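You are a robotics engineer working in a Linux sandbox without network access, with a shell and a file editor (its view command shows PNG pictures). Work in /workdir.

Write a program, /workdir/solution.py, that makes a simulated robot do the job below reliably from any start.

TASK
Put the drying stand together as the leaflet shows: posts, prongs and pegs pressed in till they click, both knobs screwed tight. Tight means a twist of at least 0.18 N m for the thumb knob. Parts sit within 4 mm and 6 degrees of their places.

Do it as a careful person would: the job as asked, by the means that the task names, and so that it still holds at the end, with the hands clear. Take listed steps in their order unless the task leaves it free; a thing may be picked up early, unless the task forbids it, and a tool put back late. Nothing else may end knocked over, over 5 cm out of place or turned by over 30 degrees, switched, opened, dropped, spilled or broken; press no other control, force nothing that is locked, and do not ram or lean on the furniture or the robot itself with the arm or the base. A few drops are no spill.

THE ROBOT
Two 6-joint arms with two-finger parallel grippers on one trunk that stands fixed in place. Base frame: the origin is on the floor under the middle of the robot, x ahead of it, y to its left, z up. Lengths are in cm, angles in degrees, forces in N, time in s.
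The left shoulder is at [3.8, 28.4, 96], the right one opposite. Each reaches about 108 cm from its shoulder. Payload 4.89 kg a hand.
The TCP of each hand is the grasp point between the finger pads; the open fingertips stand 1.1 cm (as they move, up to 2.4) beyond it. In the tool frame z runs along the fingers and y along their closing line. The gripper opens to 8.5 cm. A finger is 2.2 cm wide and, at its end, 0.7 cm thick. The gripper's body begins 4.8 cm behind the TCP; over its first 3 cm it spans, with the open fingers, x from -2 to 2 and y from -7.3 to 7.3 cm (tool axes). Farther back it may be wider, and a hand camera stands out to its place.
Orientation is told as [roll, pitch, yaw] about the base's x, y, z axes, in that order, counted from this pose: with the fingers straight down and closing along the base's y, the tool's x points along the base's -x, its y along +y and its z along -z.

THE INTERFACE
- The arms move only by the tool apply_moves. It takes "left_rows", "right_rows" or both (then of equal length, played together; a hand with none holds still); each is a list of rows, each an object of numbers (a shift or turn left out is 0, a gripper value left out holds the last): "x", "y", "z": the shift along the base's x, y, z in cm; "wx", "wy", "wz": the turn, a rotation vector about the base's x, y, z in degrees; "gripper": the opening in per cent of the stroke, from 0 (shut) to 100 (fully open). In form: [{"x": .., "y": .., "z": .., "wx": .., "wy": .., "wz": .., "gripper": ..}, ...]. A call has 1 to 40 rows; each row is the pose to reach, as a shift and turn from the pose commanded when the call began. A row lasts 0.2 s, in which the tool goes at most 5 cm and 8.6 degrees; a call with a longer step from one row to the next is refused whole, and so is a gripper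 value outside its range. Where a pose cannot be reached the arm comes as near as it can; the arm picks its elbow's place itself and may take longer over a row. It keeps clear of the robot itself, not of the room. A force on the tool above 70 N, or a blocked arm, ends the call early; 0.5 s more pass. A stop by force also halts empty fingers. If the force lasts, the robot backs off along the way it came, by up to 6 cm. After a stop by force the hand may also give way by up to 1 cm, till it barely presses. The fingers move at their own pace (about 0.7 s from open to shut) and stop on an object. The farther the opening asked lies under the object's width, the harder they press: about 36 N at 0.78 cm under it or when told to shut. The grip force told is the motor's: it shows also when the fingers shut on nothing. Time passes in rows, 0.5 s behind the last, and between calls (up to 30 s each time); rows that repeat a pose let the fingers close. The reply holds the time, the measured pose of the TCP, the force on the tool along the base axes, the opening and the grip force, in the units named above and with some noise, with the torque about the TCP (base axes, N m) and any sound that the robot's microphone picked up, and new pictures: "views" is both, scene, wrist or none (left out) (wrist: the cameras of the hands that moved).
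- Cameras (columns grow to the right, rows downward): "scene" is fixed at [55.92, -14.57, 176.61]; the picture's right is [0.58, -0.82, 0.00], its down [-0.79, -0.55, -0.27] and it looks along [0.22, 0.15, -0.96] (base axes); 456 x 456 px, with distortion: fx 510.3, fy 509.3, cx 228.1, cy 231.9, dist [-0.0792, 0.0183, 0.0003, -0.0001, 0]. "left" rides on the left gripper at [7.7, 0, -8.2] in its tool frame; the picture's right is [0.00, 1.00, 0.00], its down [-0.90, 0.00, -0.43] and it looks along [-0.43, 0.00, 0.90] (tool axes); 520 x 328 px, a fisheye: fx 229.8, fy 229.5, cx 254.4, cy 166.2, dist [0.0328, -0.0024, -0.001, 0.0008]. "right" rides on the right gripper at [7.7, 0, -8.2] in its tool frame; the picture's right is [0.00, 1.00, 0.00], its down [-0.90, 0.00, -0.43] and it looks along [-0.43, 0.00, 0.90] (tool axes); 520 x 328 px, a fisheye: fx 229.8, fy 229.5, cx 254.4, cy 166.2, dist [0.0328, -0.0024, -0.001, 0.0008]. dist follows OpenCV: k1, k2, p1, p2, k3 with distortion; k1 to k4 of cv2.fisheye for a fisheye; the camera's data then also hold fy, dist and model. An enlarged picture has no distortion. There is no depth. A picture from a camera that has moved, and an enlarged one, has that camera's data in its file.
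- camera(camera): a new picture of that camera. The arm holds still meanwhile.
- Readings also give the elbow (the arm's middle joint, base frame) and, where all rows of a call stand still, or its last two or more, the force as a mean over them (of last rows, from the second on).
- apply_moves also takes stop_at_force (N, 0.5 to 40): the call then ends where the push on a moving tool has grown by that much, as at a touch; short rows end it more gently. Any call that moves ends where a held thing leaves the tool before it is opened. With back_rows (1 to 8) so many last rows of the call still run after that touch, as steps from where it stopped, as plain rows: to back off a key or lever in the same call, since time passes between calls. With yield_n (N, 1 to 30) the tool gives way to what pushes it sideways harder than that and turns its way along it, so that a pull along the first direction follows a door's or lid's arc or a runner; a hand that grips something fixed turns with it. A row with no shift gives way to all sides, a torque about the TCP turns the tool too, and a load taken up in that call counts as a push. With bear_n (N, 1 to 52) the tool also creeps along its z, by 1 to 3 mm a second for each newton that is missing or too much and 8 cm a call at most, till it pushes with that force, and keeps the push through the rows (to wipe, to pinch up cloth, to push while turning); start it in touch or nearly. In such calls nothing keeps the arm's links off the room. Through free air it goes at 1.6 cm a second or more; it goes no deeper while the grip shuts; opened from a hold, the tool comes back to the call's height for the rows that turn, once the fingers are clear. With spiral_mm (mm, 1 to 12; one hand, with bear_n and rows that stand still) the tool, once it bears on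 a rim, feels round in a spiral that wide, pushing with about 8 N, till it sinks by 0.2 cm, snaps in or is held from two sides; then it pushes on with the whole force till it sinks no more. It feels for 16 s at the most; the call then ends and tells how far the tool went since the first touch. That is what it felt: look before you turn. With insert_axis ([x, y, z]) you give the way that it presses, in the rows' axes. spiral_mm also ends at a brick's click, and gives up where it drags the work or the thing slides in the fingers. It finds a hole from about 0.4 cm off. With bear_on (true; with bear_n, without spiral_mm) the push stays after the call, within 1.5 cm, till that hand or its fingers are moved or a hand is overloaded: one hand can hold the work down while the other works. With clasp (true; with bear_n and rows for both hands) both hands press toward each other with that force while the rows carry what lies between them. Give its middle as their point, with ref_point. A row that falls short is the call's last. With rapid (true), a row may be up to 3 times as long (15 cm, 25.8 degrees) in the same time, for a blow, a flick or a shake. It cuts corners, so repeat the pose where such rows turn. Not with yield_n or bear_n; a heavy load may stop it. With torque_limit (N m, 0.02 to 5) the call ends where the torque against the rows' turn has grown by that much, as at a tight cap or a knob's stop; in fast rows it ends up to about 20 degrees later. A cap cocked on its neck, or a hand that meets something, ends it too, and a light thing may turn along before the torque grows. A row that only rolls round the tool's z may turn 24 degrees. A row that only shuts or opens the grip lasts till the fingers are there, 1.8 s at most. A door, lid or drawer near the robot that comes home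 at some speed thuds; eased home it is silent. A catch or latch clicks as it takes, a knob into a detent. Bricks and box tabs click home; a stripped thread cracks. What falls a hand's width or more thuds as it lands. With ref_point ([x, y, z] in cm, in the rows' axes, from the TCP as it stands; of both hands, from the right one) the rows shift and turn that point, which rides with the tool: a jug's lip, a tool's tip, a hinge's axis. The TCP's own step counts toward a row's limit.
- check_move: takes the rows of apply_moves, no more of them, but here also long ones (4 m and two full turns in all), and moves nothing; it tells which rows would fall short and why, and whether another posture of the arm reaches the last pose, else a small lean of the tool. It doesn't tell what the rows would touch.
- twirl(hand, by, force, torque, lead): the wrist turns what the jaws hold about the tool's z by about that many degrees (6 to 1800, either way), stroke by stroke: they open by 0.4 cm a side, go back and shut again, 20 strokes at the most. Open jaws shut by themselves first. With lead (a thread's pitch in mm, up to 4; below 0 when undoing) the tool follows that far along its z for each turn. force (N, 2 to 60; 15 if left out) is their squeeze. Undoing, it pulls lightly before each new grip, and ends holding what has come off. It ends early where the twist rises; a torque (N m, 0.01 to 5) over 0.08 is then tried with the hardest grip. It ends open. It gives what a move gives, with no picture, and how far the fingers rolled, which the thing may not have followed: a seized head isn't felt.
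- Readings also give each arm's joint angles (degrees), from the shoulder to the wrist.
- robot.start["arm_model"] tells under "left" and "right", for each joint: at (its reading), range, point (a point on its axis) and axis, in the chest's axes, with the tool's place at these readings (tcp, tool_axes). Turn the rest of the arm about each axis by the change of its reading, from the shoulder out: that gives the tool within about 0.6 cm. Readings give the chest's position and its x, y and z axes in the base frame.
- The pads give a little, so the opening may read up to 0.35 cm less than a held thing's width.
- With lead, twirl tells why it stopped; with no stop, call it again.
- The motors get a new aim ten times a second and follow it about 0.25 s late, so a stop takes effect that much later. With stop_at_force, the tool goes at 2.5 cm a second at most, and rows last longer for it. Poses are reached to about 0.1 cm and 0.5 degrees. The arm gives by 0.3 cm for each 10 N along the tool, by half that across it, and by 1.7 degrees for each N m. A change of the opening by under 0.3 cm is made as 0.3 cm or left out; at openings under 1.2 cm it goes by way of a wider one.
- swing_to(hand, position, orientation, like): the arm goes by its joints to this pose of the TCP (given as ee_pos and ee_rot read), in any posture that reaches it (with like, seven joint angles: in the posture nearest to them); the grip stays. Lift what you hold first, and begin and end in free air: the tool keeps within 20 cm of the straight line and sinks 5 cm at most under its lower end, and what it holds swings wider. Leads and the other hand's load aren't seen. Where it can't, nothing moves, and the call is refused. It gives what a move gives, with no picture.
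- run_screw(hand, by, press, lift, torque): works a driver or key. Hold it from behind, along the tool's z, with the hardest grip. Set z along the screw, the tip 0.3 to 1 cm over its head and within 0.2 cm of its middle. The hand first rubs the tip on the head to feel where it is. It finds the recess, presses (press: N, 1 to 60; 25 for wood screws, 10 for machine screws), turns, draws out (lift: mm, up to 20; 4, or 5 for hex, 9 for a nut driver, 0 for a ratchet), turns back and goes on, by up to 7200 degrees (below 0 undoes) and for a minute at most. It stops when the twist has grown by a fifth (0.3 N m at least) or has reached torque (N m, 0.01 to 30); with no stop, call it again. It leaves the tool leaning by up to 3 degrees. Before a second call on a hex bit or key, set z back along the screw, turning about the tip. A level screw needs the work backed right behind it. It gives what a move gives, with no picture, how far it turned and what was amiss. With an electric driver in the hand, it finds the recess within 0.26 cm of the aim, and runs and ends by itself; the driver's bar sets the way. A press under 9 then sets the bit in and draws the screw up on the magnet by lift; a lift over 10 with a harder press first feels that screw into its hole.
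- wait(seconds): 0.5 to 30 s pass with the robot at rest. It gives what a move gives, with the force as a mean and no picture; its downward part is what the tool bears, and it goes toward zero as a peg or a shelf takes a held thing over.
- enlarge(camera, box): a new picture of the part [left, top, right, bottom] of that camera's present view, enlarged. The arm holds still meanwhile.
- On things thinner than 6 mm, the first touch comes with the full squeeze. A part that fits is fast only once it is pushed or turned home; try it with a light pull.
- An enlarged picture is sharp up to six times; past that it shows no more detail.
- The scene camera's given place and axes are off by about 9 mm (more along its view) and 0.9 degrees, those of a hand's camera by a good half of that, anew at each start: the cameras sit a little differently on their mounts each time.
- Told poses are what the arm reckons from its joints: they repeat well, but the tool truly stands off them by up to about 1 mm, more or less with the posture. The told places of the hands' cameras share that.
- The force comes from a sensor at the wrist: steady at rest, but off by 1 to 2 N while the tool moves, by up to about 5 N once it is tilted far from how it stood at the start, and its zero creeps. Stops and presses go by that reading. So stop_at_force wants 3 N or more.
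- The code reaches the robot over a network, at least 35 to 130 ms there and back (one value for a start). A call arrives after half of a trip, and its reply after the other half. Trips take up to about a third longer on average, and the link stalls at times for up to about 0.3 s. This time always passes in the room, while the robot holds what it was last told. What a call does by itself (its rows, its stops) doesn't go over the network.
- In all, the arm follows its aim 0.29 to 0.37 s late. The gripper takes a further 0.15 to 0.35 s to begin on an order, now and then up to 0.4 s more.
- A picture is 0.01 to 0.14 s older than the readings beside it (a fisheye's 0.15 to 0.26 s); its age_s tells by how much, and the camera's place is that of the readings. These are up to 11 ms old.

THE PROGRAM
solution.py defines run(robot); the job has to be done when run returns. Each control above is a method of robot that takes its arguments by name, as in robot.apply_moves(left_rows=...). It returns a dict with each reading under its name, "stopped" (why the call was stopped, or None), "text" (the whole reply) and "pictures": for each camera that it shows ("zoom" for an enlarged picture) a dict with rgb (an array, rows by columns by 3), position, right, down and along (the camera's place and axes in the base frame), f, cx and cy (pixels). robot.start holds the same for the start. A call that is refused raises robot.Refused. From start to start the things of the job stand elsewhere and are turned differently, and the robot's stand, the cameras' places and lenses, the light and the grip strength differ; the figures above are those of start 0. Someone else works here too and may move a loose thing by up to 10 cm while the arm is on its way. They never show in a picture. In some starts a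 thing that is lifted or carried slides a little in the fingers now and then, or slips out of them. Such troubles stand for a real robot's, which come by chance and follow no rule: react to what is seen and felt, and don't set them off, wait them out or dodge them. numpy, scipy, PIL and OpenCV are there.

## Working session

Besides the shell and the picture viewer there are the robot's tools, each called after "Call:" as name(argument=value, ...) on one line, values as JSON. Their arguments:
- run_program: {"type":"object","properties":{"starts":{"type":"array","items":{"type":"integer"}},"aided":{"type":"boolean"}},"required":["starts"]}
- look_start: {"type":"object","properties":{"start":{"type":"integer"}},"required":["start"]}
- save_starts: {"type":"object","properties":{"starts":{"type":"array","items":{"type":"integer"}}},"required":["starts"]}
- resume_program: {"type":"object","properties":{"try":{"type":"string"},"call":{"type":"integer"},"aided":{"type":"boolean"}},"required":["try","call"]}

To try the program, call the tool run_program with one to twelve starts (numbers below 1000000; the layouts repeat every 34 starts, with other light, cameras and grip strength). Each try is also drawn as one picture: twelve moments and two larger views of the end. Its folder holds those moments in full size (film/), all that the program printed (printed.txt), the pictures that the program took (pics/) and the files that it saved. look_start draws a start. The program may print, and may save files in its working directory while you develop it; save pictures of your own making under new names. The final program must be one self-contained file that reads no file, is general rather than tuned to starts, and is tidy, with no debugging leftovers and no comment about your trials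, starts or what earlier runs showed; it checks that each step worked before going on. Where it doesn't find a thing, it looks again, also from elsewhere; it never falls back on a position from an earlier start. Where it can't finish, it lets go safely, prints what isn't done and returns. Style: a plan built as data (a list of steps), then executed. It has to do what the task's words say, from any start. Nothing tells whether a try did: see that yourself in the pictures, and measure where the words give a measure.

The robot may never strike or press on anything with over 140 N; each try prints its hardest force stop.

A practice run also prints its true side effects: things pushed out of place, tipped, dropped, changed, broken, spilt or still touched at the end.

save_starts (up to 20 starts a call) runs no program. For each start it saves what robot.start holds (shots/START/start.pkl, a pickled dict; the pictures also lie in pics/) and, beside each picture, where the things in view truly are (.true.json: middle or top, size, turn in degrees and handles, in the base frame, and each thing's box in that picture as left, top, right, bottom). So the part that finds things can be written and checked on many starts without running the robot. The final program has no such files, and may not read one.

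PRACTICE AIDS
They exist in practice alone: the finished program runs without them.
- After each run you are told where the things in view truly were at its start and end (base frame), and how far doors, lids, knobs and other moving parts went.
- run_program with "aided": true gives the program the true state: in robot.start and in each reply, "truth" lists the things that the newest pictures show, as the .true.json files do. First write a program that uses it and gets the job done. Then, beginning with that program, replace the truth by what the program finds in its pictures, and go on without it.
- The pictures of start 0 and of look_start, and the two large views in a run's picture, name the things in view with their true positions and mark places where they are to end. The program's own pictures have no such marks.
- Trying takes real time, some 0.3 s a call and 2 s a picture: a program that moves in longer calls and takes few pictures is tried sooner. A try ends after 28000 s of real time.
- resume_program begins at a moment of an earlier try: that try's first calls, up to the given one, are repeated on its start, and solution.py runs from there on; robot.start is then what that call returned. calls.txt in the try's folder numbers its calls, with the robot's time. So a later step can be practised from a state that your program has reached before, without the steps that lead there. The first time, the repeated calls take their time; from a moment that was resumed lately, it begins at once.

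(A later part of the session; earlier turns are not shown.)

```bash
cd /workdir; wc -l src/*.py; cat src/10_geometry.py src/20_things.py
```

```text
   166 src/10_geometry.py
   127 src/20_things.py
   141 src/30_arm.py
   302 src/40_planning.py
   341 src/50_vision.py
   167 src/60_body.py
   127 src/70_cell.py
   222 src/75_finding.py
   183 src/80_handling.py
   190 src/85_fitting.py
   105 src/90_plan.py
    94 src/dev_rec.py
    55 src/exp_core.py
  2220 total
"""Assemble the drying stand in the order of its leaflet.

Every thing is a small solid model.  The models are found in the pictures by colour and fitted
to their edges; they also serve as the obstacles for planning grips and paths.  Lengths are in
cm, angles in degrees, forces in N, and poses are 4 x 4 matrices in the robot's base frame.
"""
import itertools
import re
from dataclasses import dataclass, field
from functools import cached_property
from typing import Callable

import cv2
import numpy as np
from scipy import ndimage
from scipy.optimize import least_squares
from scipy.spatial.transform import Rotation

# ---------------------------------------------------------------------------- geometry

UP = np.array([0.0, 0.0, 1.0])
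TOOL_DOWN = np.diag([-1.0, 1.0, -1.0, 1.0])


def pose(shift=(0, 0, 0), turn=(0, 0, 0)):
    """The pose with this shift and this rotation vector."""
    result = np.eye(4)
    result[:3, :3] = cv2.Rodrigues(np.radians(np.asarray(turn, float)))[0]
    result[:3, 3] = shift
    return result


def yawed(angle):
    return pose(turn=(0, 0, angle))


def inverse(frame):
    return np.linalg.inv(frame)


def place(frame, points):
    """Points given in a frame (or in each of many frames), told in the base frame."""
    points = np.asarray(points, float)
    if frame.ndim == 2:
        return points @ frame[:3, :3].T + frame[:3, 3]
    return points @ frame[:, :3, :3].transpose(0, 2, 1) + frame[:, None, :3, 3]


def shifted(frame, shift):
    result = np.array(frame)
    result[..., :3, 3] += shift
    return result


def turned(frame, turn, about):
    """A frame after a turn about a point."""
    return pose(about, turn) @ pose(-np.asarray(about)) @ frame


def turn_between(start, end):
    """The rotation vector that takes one frame's axes to another's."""
    change = end[..., :3, :3] @ np.swapaxes(start[..., :3, :3], -1, -2)
    return Rotation.from_matrix(change).as_rotvec(degrees=True)


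def length(vector):
    return np.linalg.norm(vector, axis=-1)


def unit(vector):
    return vector / np.maximum(length(vector), 1e-9)[..., None]


def lean(frame):
    """The angle of a frame's z axis from the vertical."""
    return np.degrees(np.arccos(np.clip(frame[2, 2], -1, 1)))


def heading(frame):
    return np.degrees(np.arctan2(frame[1, 0], frame[0, 0]))


def circle(x, y, z, radius, count=32):
    angle = np.arange(count) * 2 * np.pi / count
    return np.c_[x + radius * np.cos(angle), y + radius * np.sin(angle), np.full(count, z)]


def rectangle(x, y, z, half_x, half_y):
    return np.array([(x + a * half_x, y + b * half_y, z)
                     for a, b in ((1, 1), (-1, 1), (-1, -1), (1, -1))])


def grid(x_range, y_range, step):
    """Level shifts that fill two ranges."""
    x, y = np.meshgrid(np.arange(x_range[0], x_range[1] + 1e-6, step),
                       np.arange(y_range[0], y_range[1] + 1e-6, step))
    return np.c_[x.ravel(), y.ravel(), np.zeros(x.size)]


@dataclass(eq=False)
class Solid:
    """A convex piece: its corners for the cameras, and a box or cylinder for collisions."""
    corners: np.ndarray
    frame: np.ndarray
    half: np.ndarray
    is_round: bool
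    colour: str = None

    def at(self, frame):
        return Solid(place(frame, self.corners), frame @ self.frame, self.half, self.is_round,
                     self.colour)

    def distance(self, points):
        beyond = np.abs((points - self.frame[:3, 3]) @ self.frame[:3, :3])
        if self.is_round:
            beyond = np.c_[np.hypot(beyond[:, 0], beyond[:, 1]), beyond[:, 2]] - self.half[1:]
        else:
            beyond -= self.half
        return length(np.maximum(beyond, 0)) + np.minimum(beyond.max(axis=1), 0)

    def entry(self, eye, rays):
        """How far each ray from the eye runs before it meets this solid; infinite if it misses."""
        eye, rays = (eye - self.frame[:3, 3]) @ self.frame[:3, :3], rays @ self.frame[:3, :3] + 1e-9
        ends = np.sort([(-self.half - eye) / rays, (self.half - eye) / rays], axis=0)
        enter, leave = ends[0].max(axis=1), ends[1].min(axis=1)
        if self.is_round:
            square = (rays[:, :2] ** 2).sum(axis=1)
            closest = -(rays[:, :2] @ eye[:2]) / square
            chord = closest ** 2 - (eye[:2] @ eye[:2] - self.half[0] ** 2) / square
            chord = np.sign(chord) * np.sqrt(np.abs(chord))
            enter, leave = np.maximum(enter, closest - chord), np.minimum(leave, closest + chord)
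        return np.where((enter < leave) & (leave > 0), enter, np.inf)


def box(x, y, z, colour=None):
    """The box that spans these three ranges."""
    spans = np.array([x, y, z], float)
    return Solid(np.array(list(itertools.product(*spans))), pose(spans.mean(axis=1)),
                 np.abs(spans[:, 1] - spans[:, 0]) / 2, False, colour)


def lathe(profile, colour=None, x=0.0, y=0.0):
    """The round solid with this convex profile of (height, radius) pairs."""
    heights, radii = np.array(profile, float).T
    corners = np.vstack([circle(x, y, z, radius) for z, radius in profile])
    half = np.array([radii.max(), radii.max(), np.ptp(heights) / 2])
    return Solid(corners, pose((x, y, heights.min() + half[2])), half, True, colour)


def clearance(points, radii, solids, enough=3.0):
    """For each row of spheres, its least distance to the solids, up to what is enough."""
    flat = points.reshape(-1, 3)
    radii = np.broadcast_to(radii, points.shape[:-1]).ravel()
    least = np.full(len(flat), enough)
    reach = radii + enough
    x, y, z = flat.T.copy()
    for solid in solids:
        middle = solid.frame[:3, 3]
        extent = np.abs(solid.frame[:3, :3]) @ solid.half
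        near = np.flatnonzero(z - reach < middle[2] + extent[2])
        near = near[np.abs(x[near] - middle[0]) - reach[near] < extent[0]]
        near = near[np.abs(y[near] - middle[1]) - reach[near] < extent[1]]
        if len(near):
            least[near] = np.minimum(least[near], solid.distance(flat[near]) - radii[near])
    return least.reshape(points.shape[:-1]).min(axis=-1)


# ---------------------------------------------------------------------------- the things

TABLE = 74.0
BASE_TOP, SOCKET_DEPTH, PIN_LENGTH, POST_HEIGHT, RAIL_HEIGHT = 3.5, 2.7, 1.5, 17.0, 1.2
BOARD_TOP, RIDGE_TOP, BLOCK_TOP = 0.8, 1.8, 2.6
SOCKETS = [(12.0, 4.6), (-12.0, 4.6)]
PRONG_HOLES = [(-13.8, -3.0), (-7.0, -3.0)]
PEG_HOLES = [(-0.2, -3.0), (6.6, -3.0)]
RING, RING_HEIGHT = (13.4, -3.0), 0.8


@dataclass(eq=False)
class Shape:
    """A kind of thing.  Its frame has the origin at the middle of its foot and z up."""
    name: str
    solids: list
    width: float = 0.0
    symmetry: int = 1
    holes: list = field(default_factory=list)
    rims: list = field(default_factory=list)
    spheres: np.ndarray = None

    @cached_property
    def height(self):
        return max(solid.corners[:, 2].max() for solid in self.solids)

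    @cached_property
    def girth(self):
        """About how long the thing's outline is."""
        return 2 * np.ptp(np.vstack([solid.corners for solid in self.solids]), axis=0).sum()


def column(low, high, radius):
    """Spheres that cover an upright rod."""
    heights = np.linspace(low + 0.6 * radius, high - 0.6 * radius,
                          int((high - low) / radius / 1.2) + 1)
    return np.array([(0, 0, z, 1.1 * radius) for z in heights])


def slab(half_x, half_y, height, colour):
    """A box that is recognised by its top face."""
    return [box((-half_x, half_x), (-half_y, half_y), (0, height - 0.02)),
            box((-half_x, half_x), (-half_y, half_y), (height - 0.02, height), colour)]


def rod(name, height, pin, colour):
    solids = [lathe([(2.0, 0.65), (height - 0.3, 0.65), (height, 0.48)], colour),
              lathe([(PIN_LENGTH, 0.9), (1.56, 0.95), (1.9, 0.95), (2.0, 0.85)], colour),
              lathe([(0, 0.53 * pin), (0.45, pin), (PIN_LENGTH, pin)], colour)]
    spheres = np.vstack([column(0, PIN_LENGTH, pin), [(0, 0, 1.7, 1.0)], column(2, height, 0.65)])
    return Shape(name, solids, width=1.3, symmetry=0, spheres=spheres)


POST = Shape("post", [box((-0.9, 0.9), (-0.9, 0.9), (0, POST_HEIGHT), "wood"),
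                      lathe([(POST_HEIGHT, 0.4), (19, 0.4)])],
             width=1.8, symmetry=4,
             spheres=np.vstack([column(0.3, POST_HEIGHT, 1.1), column(POST_HEIGHT, 19, 0.45)]))
PRONG = rod("prong", 15.0, 0.5, "cream")
PEG = rod("peg", 9.5, 0.4, "green")
RODS = (POST, PRONG, PEG)
RAIL = Shape("rail", slab(14, 1.1, RAIL_HEIGHT, "wood"),
             width=2.2, symmetry=2, holes=[circle(x, 0, RAIL_HEIGHT, 0.56) for x in (-12, 12)],
             spheres=np.array([(x, y, 0.6, 0.8) for x in np.linspace(-13.4, 13.4, 25)
                               for y in (-0.5, 0.5)]))
RAIL_ON_EDGE = Shape("rail", slab(14, 0.6, 2.2, "wood"), width=1.2, symmetry=2,
                     spheres=np.array([(x, 0, z, 0.8) for x in np.linspace(-13.4, 13.4, 25)
                                       for z in (0.6, 1.6)]))
KNOB = Shape("knob", [lathe([(0, 1.41), (1.6, 1.46), (2.0, 1.26)], "cream")], width=3.0, symmetry=0,
             spheres=np.c_[circle(0, 0, 1.0, 0.55, 6), np.full(6, 1.15)])
HOLDER = Shape("holder", [lathe([(0, 2.7), (8.8, 2.7)], "steel")], width=5.4, symmetry=0,
               rims=[circle(0, 0, 8.8, 2.58)],
               spheres=np.vstack([np.c_[circle(0, 0, z, 1.7, 10), np.full(10, 1.15)]
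                                  for z in np.linspace(0.9, 7.9, 6)]))
BASE = Shape("base", slab(17, 7, BASE_TOP, "white")
             + [lathe([(BASE_TOP, 3.4), (BASE_TOP + RING_HEIGHT, 3.4)], None, *RING)],
             holes=[rectangle(*at, BASE_TOP, 0.94, 0.94) for at in SOCKETS]
             + [circle(*at, BASE_TOP, 0.54) for at in PRONG_HOLES]
             + [circle(*at, BASE_TOP, 0.44) for at in PEG_HOLES])
BOARD = Shape("board", [box((-15.4, 15.4), (-8.5, 8.25), (0, BOARD_TOP), "board"),
                        box((-15.4, 15.4), (3.0, 8.25), (BOARD_TOP, BLOCK_TOP), "board")]
              + [box((x - 0.5, x + 0.5), (-8.0, -4.6), (BOARD_TOP, RIDGE_TOP)) for x in (-8, 8)])
BOARD_SLOTS = [(shape, pose((x, 5.2, z))) for shape, x, z in (
    (POST, -12.5, 0.8), (POST, -7.5, 0.8), (PRONG, -2.5, 1.1), (PRONG, 2.5, 1.1),
    (PEG, 7.5, 1.1), (PEG, 12.5, 1.1))]
STOCKED_BOARD = Shape("board", BOARD.solids + [solid.at(slot) for shape, slot in BOARD_SLOTS
                                              for solid in shape.solids])
LEAFLET = Shape("leaflet", [box((-21, 21), (0, 0.1), (0, 29.7), "white").at(
    pose((0, 0, 0.6), (-30, 0, 0))), box((-21, 21), (15, 22), (0, 26))])
ROOM = [box((61, 140), (-110, 110), (0, TABLE)), box((122, 140), (-110, 110), (0, 200)),
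        box((20, 140), (82, 110), (0, 200)), box((20, 140), (-110, -82), (0, 200)),
        box((-25, 22), (-50, 50), (0, 90))]


@dataclass(eq=False)
class Thing:
    """A thing on the table; while it is held it has a grip, once it is in place a seat on the base."""
    shape: Shape
    pose: np.ndarray
    grip: np.ndarray = None
    seat: np.ndarray = None

    @property
    def is_loose(self):
        return self.seat is None and self.grip is None

    @property
    def solids(self):
        return [solid.at(self.pose) for solid in self.shape.solids]

    @property
    def middle(self):
        return place(self.pose, (0, 0, self.shape.height / 2))

    @property
    def hinge(self):
        """The point, in its own frame, that the thing would turn about."""
        if self.grip is None:
            return self.shape.height / 2 * UP
        return place(self.grip, (0, 0, 0.5))


def resting(shape, level, yaw, roll=0):
    """The pose in which a thing, rolled about its x axis, lies on a level, its middle over the origin."""
    frame = yawed(yaw) @ pose(turn=(roll, 0, 0)) @ pose(-shape.height / 2 * UP)
    lowest = min(place(frame, solid.corners)[:, 2].min() for solid in shape.solids)
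    return shifted(frame, (level - lowest) * UP)
```

```bash
cd /workdir; cat src/30_arm.py src/40_planning.py
```

```text
# ---------------------------------------------------------------------------- the robot's shape

HANDS = ("left", "right")
SHOULDER = np.array([6.0, 42.0, 96.0])
UPPER_ARM, FOREARM, WRIST_OFFSET, WRIST_LINK, TOOL_LENGTH = 42.5, 39.2, 13.4, 10.0, 24.21
JOINT_LOW = np.array([-60.0, -45.0, 13.0, -30.0, 25.0, -171.0])
JOINT_HIGH = np.array([80.0, 100.0, 150.0, 230.0, 155.0, 171.0])
STROKE = 8.5
PAD_LENGTH, PAD_HALF_WIDTH = 3.75, 1.1
CAMERA = np.array([7.7, 0.0, -8.2])
MIRROR = np.diag([1.0, -1.0, 1.0, 1.0])


def outward_to(hand, point):
    """The level direction from a hand's shoulder to a point."""
    return unit((point - SHOULDER * (1, 1 if hand == "left" else -1, 1)) * (1, 1, 0))


def arm_plane(swing):
    """The outward and the sideways direction of the left arm's plane."""
    cos, sin, zero = np.cos(swing), np.sin(swing), np.zeros_like(swing)
    return np.stack([cos, -sin, zero], -1), np.stack([sin, cos, zero], -1)


def in_plane(angle, outward):
    return np.sin(angle)[:, None] * outward + np.cos(angle)[:, None] * UP


def forward(hand, joints):
    """The tool poses of these joint angles, and the centres of the arm's collision spheres."""
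    q = np.radians(np.atleast_2d(joints)).T
    outward, side = arm_plane(q[0])
    elbow = SHOULDER + UPPER_ARM * in_plane(q[1], outward)
    wrist = elbow + FOREARM * in_plane(q[1] + q[2], outward)
    pitch = q[1] + q[2] - q[3] + np.pi / 2
    link = in_plane(pitch, outward)
    knee = wrist - WRIST_OFFSET * side
    hub = knee + WRIST_LINK * link
    z = np.sin(q[4])[:, None] * in_plane(pitch + np.pi / 2, outward) - np.cos(q[4])[:, None] * side
    x = -np.cos(q[5])[:, None] * link + np.sin(q[5])[:, None] * np.cross(z, link)
    tools = np.tile(np.eye(4), (len(x), 1, 1))
    tools[:, :3] = np.stack([x, np.cross(z, x), z, hub + TOOL_LENGTH * z], -1)
    centres = np.stack([elbow + share * (wrist - elbow) for share in np.linspace(0, 1, 7)]
                       + [elbow - 7 * side, elbow - 15 * side, wrist + 3 * side, wrist - 7 * side,
                          knee, knee - 3 * link, knee + 5 * link, hub, hub - 3 * z, hub + 4 * z], 1)
    if hand == "right":
        return MIRROR @ tools @ MIRROR, centres * (1, -1, 1)
    return tools, centres


ARM_RADII = np.array([7.5, 6, 6, 6, 6, 6, 6, 7.5, 7.5, 6, 6, 6, 6, 6, 5.5, 5.5, 5.2])


def solve(hand, tools):
    """The elbow-up joint angles for these tool poses; NaN where a pose is out of reach."""
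    tools = np.asarray(tools).reshape(-1, 4, 4)
    if hand == "right":
        tools = MIRROR @ tools @ MIRROR
    x, z = tools[:, :3, 0], tools[:, :3, 2]
    hub = tools[:, :3, 3] - TOOL_LENGTH * z - SHOULDER
    with np.errstate(invalid="ignore"):
        swing = -np.arctan2(hub[:, 1], hub[:, 0]) - np.arcsin(WRIST_OFFSET / length(hub[:, :2]))
        outward, side = arm_plane(swing)
        pitch = np.arctan2(-z[:, 2], (z * outward).sum(1))
        link = in_plane(pitch, outward)
        wrist = hub - WRIST_LINK * link
        out, high = (wrist * outward).sum(1), wrist[:, 2]
        bend = np.arccos((out ** 2 + high ** 2 - UPPER_ARM ** 2 - FOREARM ** 2)
                         / (2 * UPPER_ARM * FOREARM))
        lift = np.arctan2(out, high) - np.arctan2(FOREARM * np.sin(bend),
                                                  UPPER_ARM + FOREARM * np.cos(bend))
        roll = np.arctan2((x * np.cross(z, link)).sum(1), -(x * link).sum(1))
        return np.degrees(np.stack([swing, lift, bend, lift + bend + np.pi / 2 - pitch,
                                    np.arccos(-(z * side).sum(1)), roll], 1))


def in_range(joints):
    pitch = joints[..., 1] + joints[..., 2] - joints[..., 3] + 90
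    return (((joints >= JOINT_LOW) & (joints <= JOINT_HIGH)).all(axis=-1)
            & (pitch > 10) & (pitch < 145))


def knuckle(gap):
    """Where a finger's linkage ends, as (y, z) in the tool frame."""
    y = 0.77 + gap / 2
    return y, np.sqrt(5.75 ** 2 - (y - 1.32) ** 2) - 7.75


def fingertip(gap):
    return knuckle(gap)[1] + 4.45


def hand_spheres(gap):
    """Rows of (x, y, z, radius) that cover the hand at this opening."""
    y, z = knuckle(gap)
    tip = fingertip(gap)
    finger = [(x, gap / 2 + 0.35, tip - back, 0.45)
              for x in (-0.75, 0, 0.75) for back in (0.35, 1.1, 1.9, 2.7, 3.4)]
    finger += [(x, y + out, z + ahead, 0.95) for x in (-0.7, 0.7)
               for out, ahead in ((0.2, 0), (0.9, -0.3), (1.8, -0.65))]
    finger += [(x, y + 0.2, z + 1.0, 0.7) for x in (-0.6, 0.6)]
    finger += [(x, y + share * (1.32 - y) + 0.2, z + share * (-7.75 - z), 0.9)
               for x in (-1.3, 1.3) for share in (0.05, 0.3, 0.55)]
    outer = np.array([5.6 + 0.13 * gap, -7.0 - 0.2 * (gap - 3)])
    finger += [(x, *(outer + share * (np.array([y + 1.8, z - 0.65]) - outer)), 1.1)
               for x in (-0.5, 0.5) for share in (0, 0.25, 0.5, 0.75)]
    finger += [(x, across, -6.2, 1.5) for x in (-0.9, 0.9) for across in (0.8, 2.4)]
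    finger += [(0, 4.0, -8.2, 2.0), (0, 1.8, -8.3, 3.0)]
    finger = np.array(finger)
    body = [(0, 0, -11, 4.4), (0, 0, -14, 4.6), (0, 0, -17, 4.8), (5.5, 0, -11.5, 2.2),
            (8.4, 0, -9.7, 2.9)]
    return np.vstack([finger, finger * (1, -1, 1, 1), body])


def hand_clearance(tools, spheres, solids):
    return clearance(place(tools, spheres[:, :3]), spheres[:, 3], solids)


def arm_clearance(hand, joints, spheres, solids):
    """The clearance of the arm and of the spheres that ride on its tool; -9 if out of range."""
    result = np.full(len(joints), -9.0)
    good = in_range(joints)
    if good.any():
        tools, centres = forward(hand, joints[good])
        result[good] = np.minimum(hand_clearance(tools, spheres, solids),
                                  clearance(centres, ARM_RADII, solids))
    return result


def arm_solids(hand, tool):
    """An arm that stands still, as an obstacle for the other one."""
    centres = np.vstack([forward(hand, solve(hand, tool))[1][0],
                         place(tool, [(0, 0, -12), (0, 0, -4), CAMERA])])
    return [box(*np.c_[centre - 7.5, centre + 7.5]) for centre in centres]


def tool_pose(position, azimuth, tilt):
    """The tool leaning by tilt, its fingers pointing down and toward azimuth."""
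    return pose(position, (0, 0, azimuth)) @ pose(turn=(0, -tilt, 0)) @ TOOL_DOWN


# ---------------------------------------------------------------------------- planning

TILTS = {0: 0.5, 12: 0.1, 22: 0.0, 31: 0.1, 39: 0.4, 46: 0.8, 53: 1.5, 60: 2.5,
         -12: 0.9, -24: 1.5, -36: 2.5}
PAD_HEIGHTS = {"post": (15.2, 16.4), "prong": (13.0, 13.9), "peg": (7.5, 8.4), "holder": (7.4, 8.2)}
APPROACH, LIFT = 6.0, 3.2
SAFE = 2.0


def grips(shape):
    """Ways to hold a part, each a tool pose in the part's frame with a cost."""
    tip = fingertip(shape.width)
    for tilt, cost in TILTS.items():
        sin, cos = np.sin(np.radians(tilt)), np.cos(np.radians(tilt))
        if shape.name in PAD_HEIGHTS:
            for rank, height in enumerate(PAD_HEIGHTS[shape.name]):
                grip = tool_pose((0, 0, height), 0, tilt) @ pose((0, 0, PAD_LENGTH / 2 - tip))
                yield grip, cost + 0.5 * rank
        elif shape is KNOB and abs(tilt) < 50:
            across = 0.4 * sin
            back = (0.85 - (PAD_HALF_WIDTH - abs(across)) * abs(sin)) / cos
            yield tool_pose((0, 0, 1.2), 0, tilt) @ pose((-across, 0, back - tip)), abs(tilt) / 25
        elif shape.name == "rail" and abs(tilt) < 40:
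            for along, (depth, depth_cost) in itertools.product((5, 4, 6.5, 2.5, 0),
                                                                ((1.5, 0), (0.9, 0.4))):
                edge = (-along, 0, shape.height - depth + PAD_HALF_WIDTH * abs(sin))
                unseen = max(0, 4.5 + min(tilt, 0) / 6 - along)
                yield (tool_pose(edge, 0, tilt) @ pose((0, 0, -tip)),
                       abs(tilt) / 25 + depth_cost + 0.5 * unseen + 0.05 * along)


def shallow_grips(shape):
    """Ways to take a part that lies on its side, so that it can then be stood up."""
    depth, tip = min(shape.width / 2 - 0.24, 1.4), fingertip(shape.width)
    heights = [0.8 * shape.height, 0.62 * shape.height]
    for height, tilt in itertools.product(heights, (46, 55, 64, 72, -46, -55, -64, -72)):
        across = np.sign(tilt) * (depth - PAD_HALF_WIDTH * np.cos(np.radians(tilt)))
        yield tool_pose((across, 0, height), 0, tilt) @ pose((0, 0, -tip)), abs(abs(tilt) - 60) / 15 + (tilt < 0)


def corner_grips(shape):
    """Ways to take a part that leans by its corners, so that it can then be laid flat."""
    middle = shape.height / 2 * UP
    return [(turned(grip, (roll, 0, 0), middle), cost + abs(roll) / 15)
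            for grip, cost in grips(shape) for roll in (13, -13, 26, -26) if cost < 1.6]


def equivalents(shape, frame, step=10):
    """All poses in which a part looks the same as in this one."""
    count = shape.symmetry or 360 // step
    return np.array([frame @ yawed(360 * i / count) for i in range(count)])


def opening(shape):
    """How far the fingers open to take a part or to leave it."""
    return shape.width + 1.3


def load_spheres(shape, grip):
    """The spheres of a part that is held with this grip, in the tool frame."""
    return np.c_[place(inverse(grip), shape.spheres[:, :3]), shape.spheres[:, 3]]


def strain(joints):
    """A cost for postures near the arm's limits."""
    return (np.maximum(0, 32 - joints[..., 2]) / 10 + np.maximum(0, np.abs(joints[..., 5]) - 120) / 60
            + np.abs(joints[..., 4] - 90) / 60 + np.abs(joints[..., 5]) / 500)


def crowding(room):
    """A cost for a small clearance; infinite for none."""
    return np.where(room > 0.08, 3 * np.maximum(0, 1 - room / 1.2) ** 2, np.inf)


@dataclass
class Visit:
    """The tool's pose where it takes or leaves a part, and the shift that frees the open hand.

    For a knob, sweep is how far the hand can turn it from there in one stroke.
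    """
    tool: np.ndarray
    away: np.ndarray
    cost: float
    sweep: float = 0.0


def room_to_work(hand, shape, joints, solids):
    """The arm's clearance with the fingers on a part, and with them opened from it."""
    spheres = np.vstack([hand_spheres(shape.width), hand_spheres(opening(shape))])
    return arm_clearance(hand, joints, spheres, solids)


def best_visit(hand, shape, grip, frames, rise, solids):
    """The best of these poses of a part for a grip; the part has to go up and down by rise."""
    tools = frames @ grip
    low, high = solve(hand, tools), solve(hand, shifted(tools, rise * UP))
    keep = in_range(low) & in_range(high) & (np.abs(low - high).max(axis=1) < 60)
    if not keep.any():
        return None
    frames, tools, low, high = frames[keep], tools[keep], low[keep], high[keep]
    spread = hand_spheres(opening(shape))
    loaded = np.vstack([hand_spheres(shape.width), load_spheres(shape, grip)])
    room = np.minimum(room_to_work(hand, shape, low + (high - low) / rise, solids),
                      arm_clearance(hand, high, loaded, solids))
    cost = (crowding(room) + crowding(room_to_work(hand, shape, low, solids)) / 4
            + np.maximum(strain(low), strain(high)))
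    best = None
    for i in np.argsort(cost)[:4]:
        if np.isinf(cost[i]) or (best and best.cost <= cost[i]):
            break
        own = [solid.at(frames[i]) for solid in shape.solids]
        for rank, way in enumerate((-tools[i, :3, 2], frames[i, :3, 2], UP)):
            line = np.array([shifted(tools[i], way * far) for far in np.linspace(0.9, APPROACH, 8)])
            joints = solve(hand, line)
            others = arm_clearance(hand, joints, spread, solids)
            if np.abs(joints - low[i]).max() < 60 and hand_clearance(line, spread, own).min() > 0:
                total = (cost[i] - crowding(room[i]) + crowding(min(room[i], others.min()))
                         + crowding(others[-1] - 0.3) / 2 + 0.2 * rank)
                if total < (best.cost if best else np.inf):
                    best = Visit(tools[i], way * APPROACH, float(total))
    return best


def best_sweep(hand, grip, frame, rise, solids):
    """The visit from which a hand can turn a knob in this pose farthest clockwise."""
    frames = equivalents(KNOB, frame)[::-1]
    joints, landing = solve(hand, frames @ grip), solve(hand, shifted(frames @ grip, UP))
    free = in_range(landing) & (np.maximum(strain(joints), strain(landing)) < 2.2)
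    free &= np.minimum(room_to_work(hand, KNOB, joints, solids) + 0.6,
                       room_to_work(hand, KNOB, landing, solids)) > 0.7
    onward = free & np.roll(free, -1) & (np.abs(joints - np.roll(joints, -1, axis=0)).max(axis=1) < 22)
    sweeps = np.array([10 * np.cumprod(np.roll(onward, -i)[:27]).sum() for i in range(len(frames))])
    for i in np.argsort(-sweeps, kind="stable")[:8]:
        visit = sweeps[i] >= 60 and best_visit(hand, KNOB, grip, frames[i][None], rise, solids)
        if visit:
            return Visit(visit.tool, visit.away, visit.cost / 2 + 300 / sweeps[i], sweeps[i])
    return None


@dataclass
class Goal:
    """A pose for a part, to which it comes straight down by rise."""
    frame: np.ndarray
    rise: float
    is_screwed: bool = False

    def visit(self, hand, shape, grip, solids):
        if self.is_screwed:
            return best_sweep(hand, grip, self.frame, self.rise, solids)
        return best_visit(hand, shape, grip, equivalents(shape, self.frame), self.rise, solids)


@dataclass
class Transfer:
    """A way to take a part to a goal."""
    part: Thing
    goal: Goal
    hand: str
    grip: np.ndarray
    pick: Visit
    leave: Visit
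    cost: float


def plan_transfer(part, goal, solids, choices=None):
    """The easiest way for either hand to take a part to a goal, by one of these grips; or None."""
    shape, best = part.shape, None
    choices = choices or (shallow_grips(shape) if lean(part.pose) > 55 else grips(shape))
    for (grip, cost), hand in itertools.product(sorted(choices, key=lambda choice: choice[1]), HANDS):
        if best and best.cost <= cost + 0.5:
            break
        pick = Goal(part.pose, LIFT).visit(hand, shape, grip, solids)
        if not pick or (best and best.cost <= cost + pick.cost):
            continue
        leave = goal.visit(hand, shape, grip, solids)
        if leave and not (best and best.cost <= cost + pick.cost + leave.cost):
            best = Transfer(part, goal, hand, grip, pick, leave, cost + pick.cost + leave.cost)
    return best


def free_spots(shape, yaw, solids):
    """Poses on the table with room all round in which a part may stand for a while, the nearest first."""
    spots = sorted(grid((69, 84), (-27, 33), 3), key=lambda spot: np.hypot(2 * (spot[0] - 72), spot[1]))
    for spot in spots:
        frame = pose(spot + TABLE * UP, (0, 0, yaw))
        points = place(frame, shape.spheres[:, :3])
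        if points[:, 0].min() > 66 and clearance(points, shape.spheres[:, 3], solids, 4.0) > 3.5:
            yield frame


def plan_relay(part, goal, solids):
    """A way to lay a part flat on the table where it can be taken to its goal from, or None."""
    shape = RAIL if part.shape is RAIL_ON_EDGE else part.shape
    ways = [(roll, None) for roll in ((42, -42) if part.shape is RAIL_ON_EDGE else (0,))]
    if part.shape in (RAIL, KNOB) and 4 < lean(part.pose) < 55:
        ways.append((0, corner_grips(shape)))
    spots = itertools.islice(free_spots(shape, 90, [solid for solid in solids if solid not in ROOM]), 12)
    for spot in spots:
        if not plan_transfer(Thing(shape, spot), goal, solids):
            continue
        for roll, choices in ways:
            frame = shifted(resting(part.shape, TABLE + 0.3 * bool(choices), 90, roll), spot[:3, 3] * (1, 1, 0))
            transfer = plan_transfer(part, Goal(frame, LIFT), solids, choices)
            if transfer:
                return transfer
    return None


class Router:
    """Finds a path in joint space on which the arm, the hand and its load keep clear."""

    SPREAD = np.array([9.0, 12.0, 18.0, 20.0, 18.0, 35.0])
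    WEIGHT = np.array([1.5, 1.5, 1.0, 0.6, 0.6, 0.45])
    random = np.random.default_rng(0)

    def __init__(self, hand, spheres, solids, start, goal):
        self.hand, self.spheres, self.solids = hand, spheres, solids
        self.ends = solve(hand, np.array([start, goal]))
        self.end_points = np.array([start[:3, 3], goal[:3, 3]])
        self.end_room = self.room(self.ends)[0]

    def room(self, joints):
        tools, centres = forward(self.hand, joints)
        return np.minimum(hand_clearance(tools, self.spheres, self.solids),
                          clearance(centres, ARM_RADII, self.solids)), tools[:, :3, 3]

    def is_free(self, first, second):
        """Whether a straight piece keeps SAFE, or near the ends nearly the room found there."""
        count = int(self.distance(first, second) / 0.8) + 2
        joints = np.linspace(first, second, count)
        for part in (joints[::5], joints):
            room, points = self.room(part)
            far = length(points[:, None] - self.end_points)
            wanted = np.minimum(SAFE, (self.end_room - 0.25 * np.abs(self.end_room) - 0.02
                                       + 0.1 * far).min(axis=1))
            if (room < wanted).any():
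                return False
        return True

    def distance(self, first, second):
        return length((first - second) * self.WEIGHT)

    def sample(self):
        while True:
            share = self.random.choice([0, 1, self.random.random()])
            joints = self.ends[0] + share * (self.ends[1] - self.ends[0])
            joints = joints + self.SPREAD * self.random.normal(size=6) * self.random.uniform(0.1, 1.2)
            joints[1] -= self.random.uniform(0, 10)
            if in_range(joints):
                return joints

    def escapes(self):
        """Postures straight above and behind either end, the nearest first."""
        for far, tool in itertools.product((4, 8, 13, 20, 28), forward(self.hand, self.ends)[0]):
            home = -outward_to(self.hand, tool[:3, 3])
            for way in (UP, -tool[:3, 2], UP + 0.5 * home, 0.4 * UP + home):
                joints = solve(self.hand, shifted(tool, far * unit(way)))[0]
                if in_range(joints):
                    yield joints

    def connect(self, tries=1200):
        """Grow a tree from either end until the two can be joined."""
        trees = [[[self.ends[0]]], [[self.ends[1]]]]
        for joints in itertools.chain(self.escapes(), (self.sample() for _ in range(tries))):
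            if self.room(joints[None])[0][0] < min(self.end_room.min(), SAFE) - 0.1:
                continue
            branches = []
            for tree in trees:
                nearest = sorted(tree, key=lambda branch: self.distance(branch[-1], joints))[:2]
                branch = next((b for b in nearest if self.is_free(b[-1], joints)), None)
                if branch:
                    tree.append(branch + [joints])
                    branches.append(branch)
            if len(branches) == 2:
                return branches[0] + [joints] + branches[1][::-1]
        return None

    def shorten(self, path):
        for _ in range(25):
            i = self.random.integers(1, len(path) - 1)
            before, after = path[i - 1], path[i + 1]
            if self.is_free(before, after):
                del path[i]
                if len(path) == 2:
                    break
                continue
            toward = before + self.random.random() * (after - before)
            nearer = path[i] + self.random.uniform(0.15, 0.5) * (toward - path[i])
            if self.is_free(before, nearer) and self.is_free(nearer, after):
                path[i] = nearer
        return path

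    def path(self):
        """The corners of a free path from the start to the goal, or None."""
        if np.isnan(self.ends).any():
            return None
        if self.is_free(*self.ends):
            return list(self.ends)
        path = self.connect()
        return path and self.shorten(path)
```

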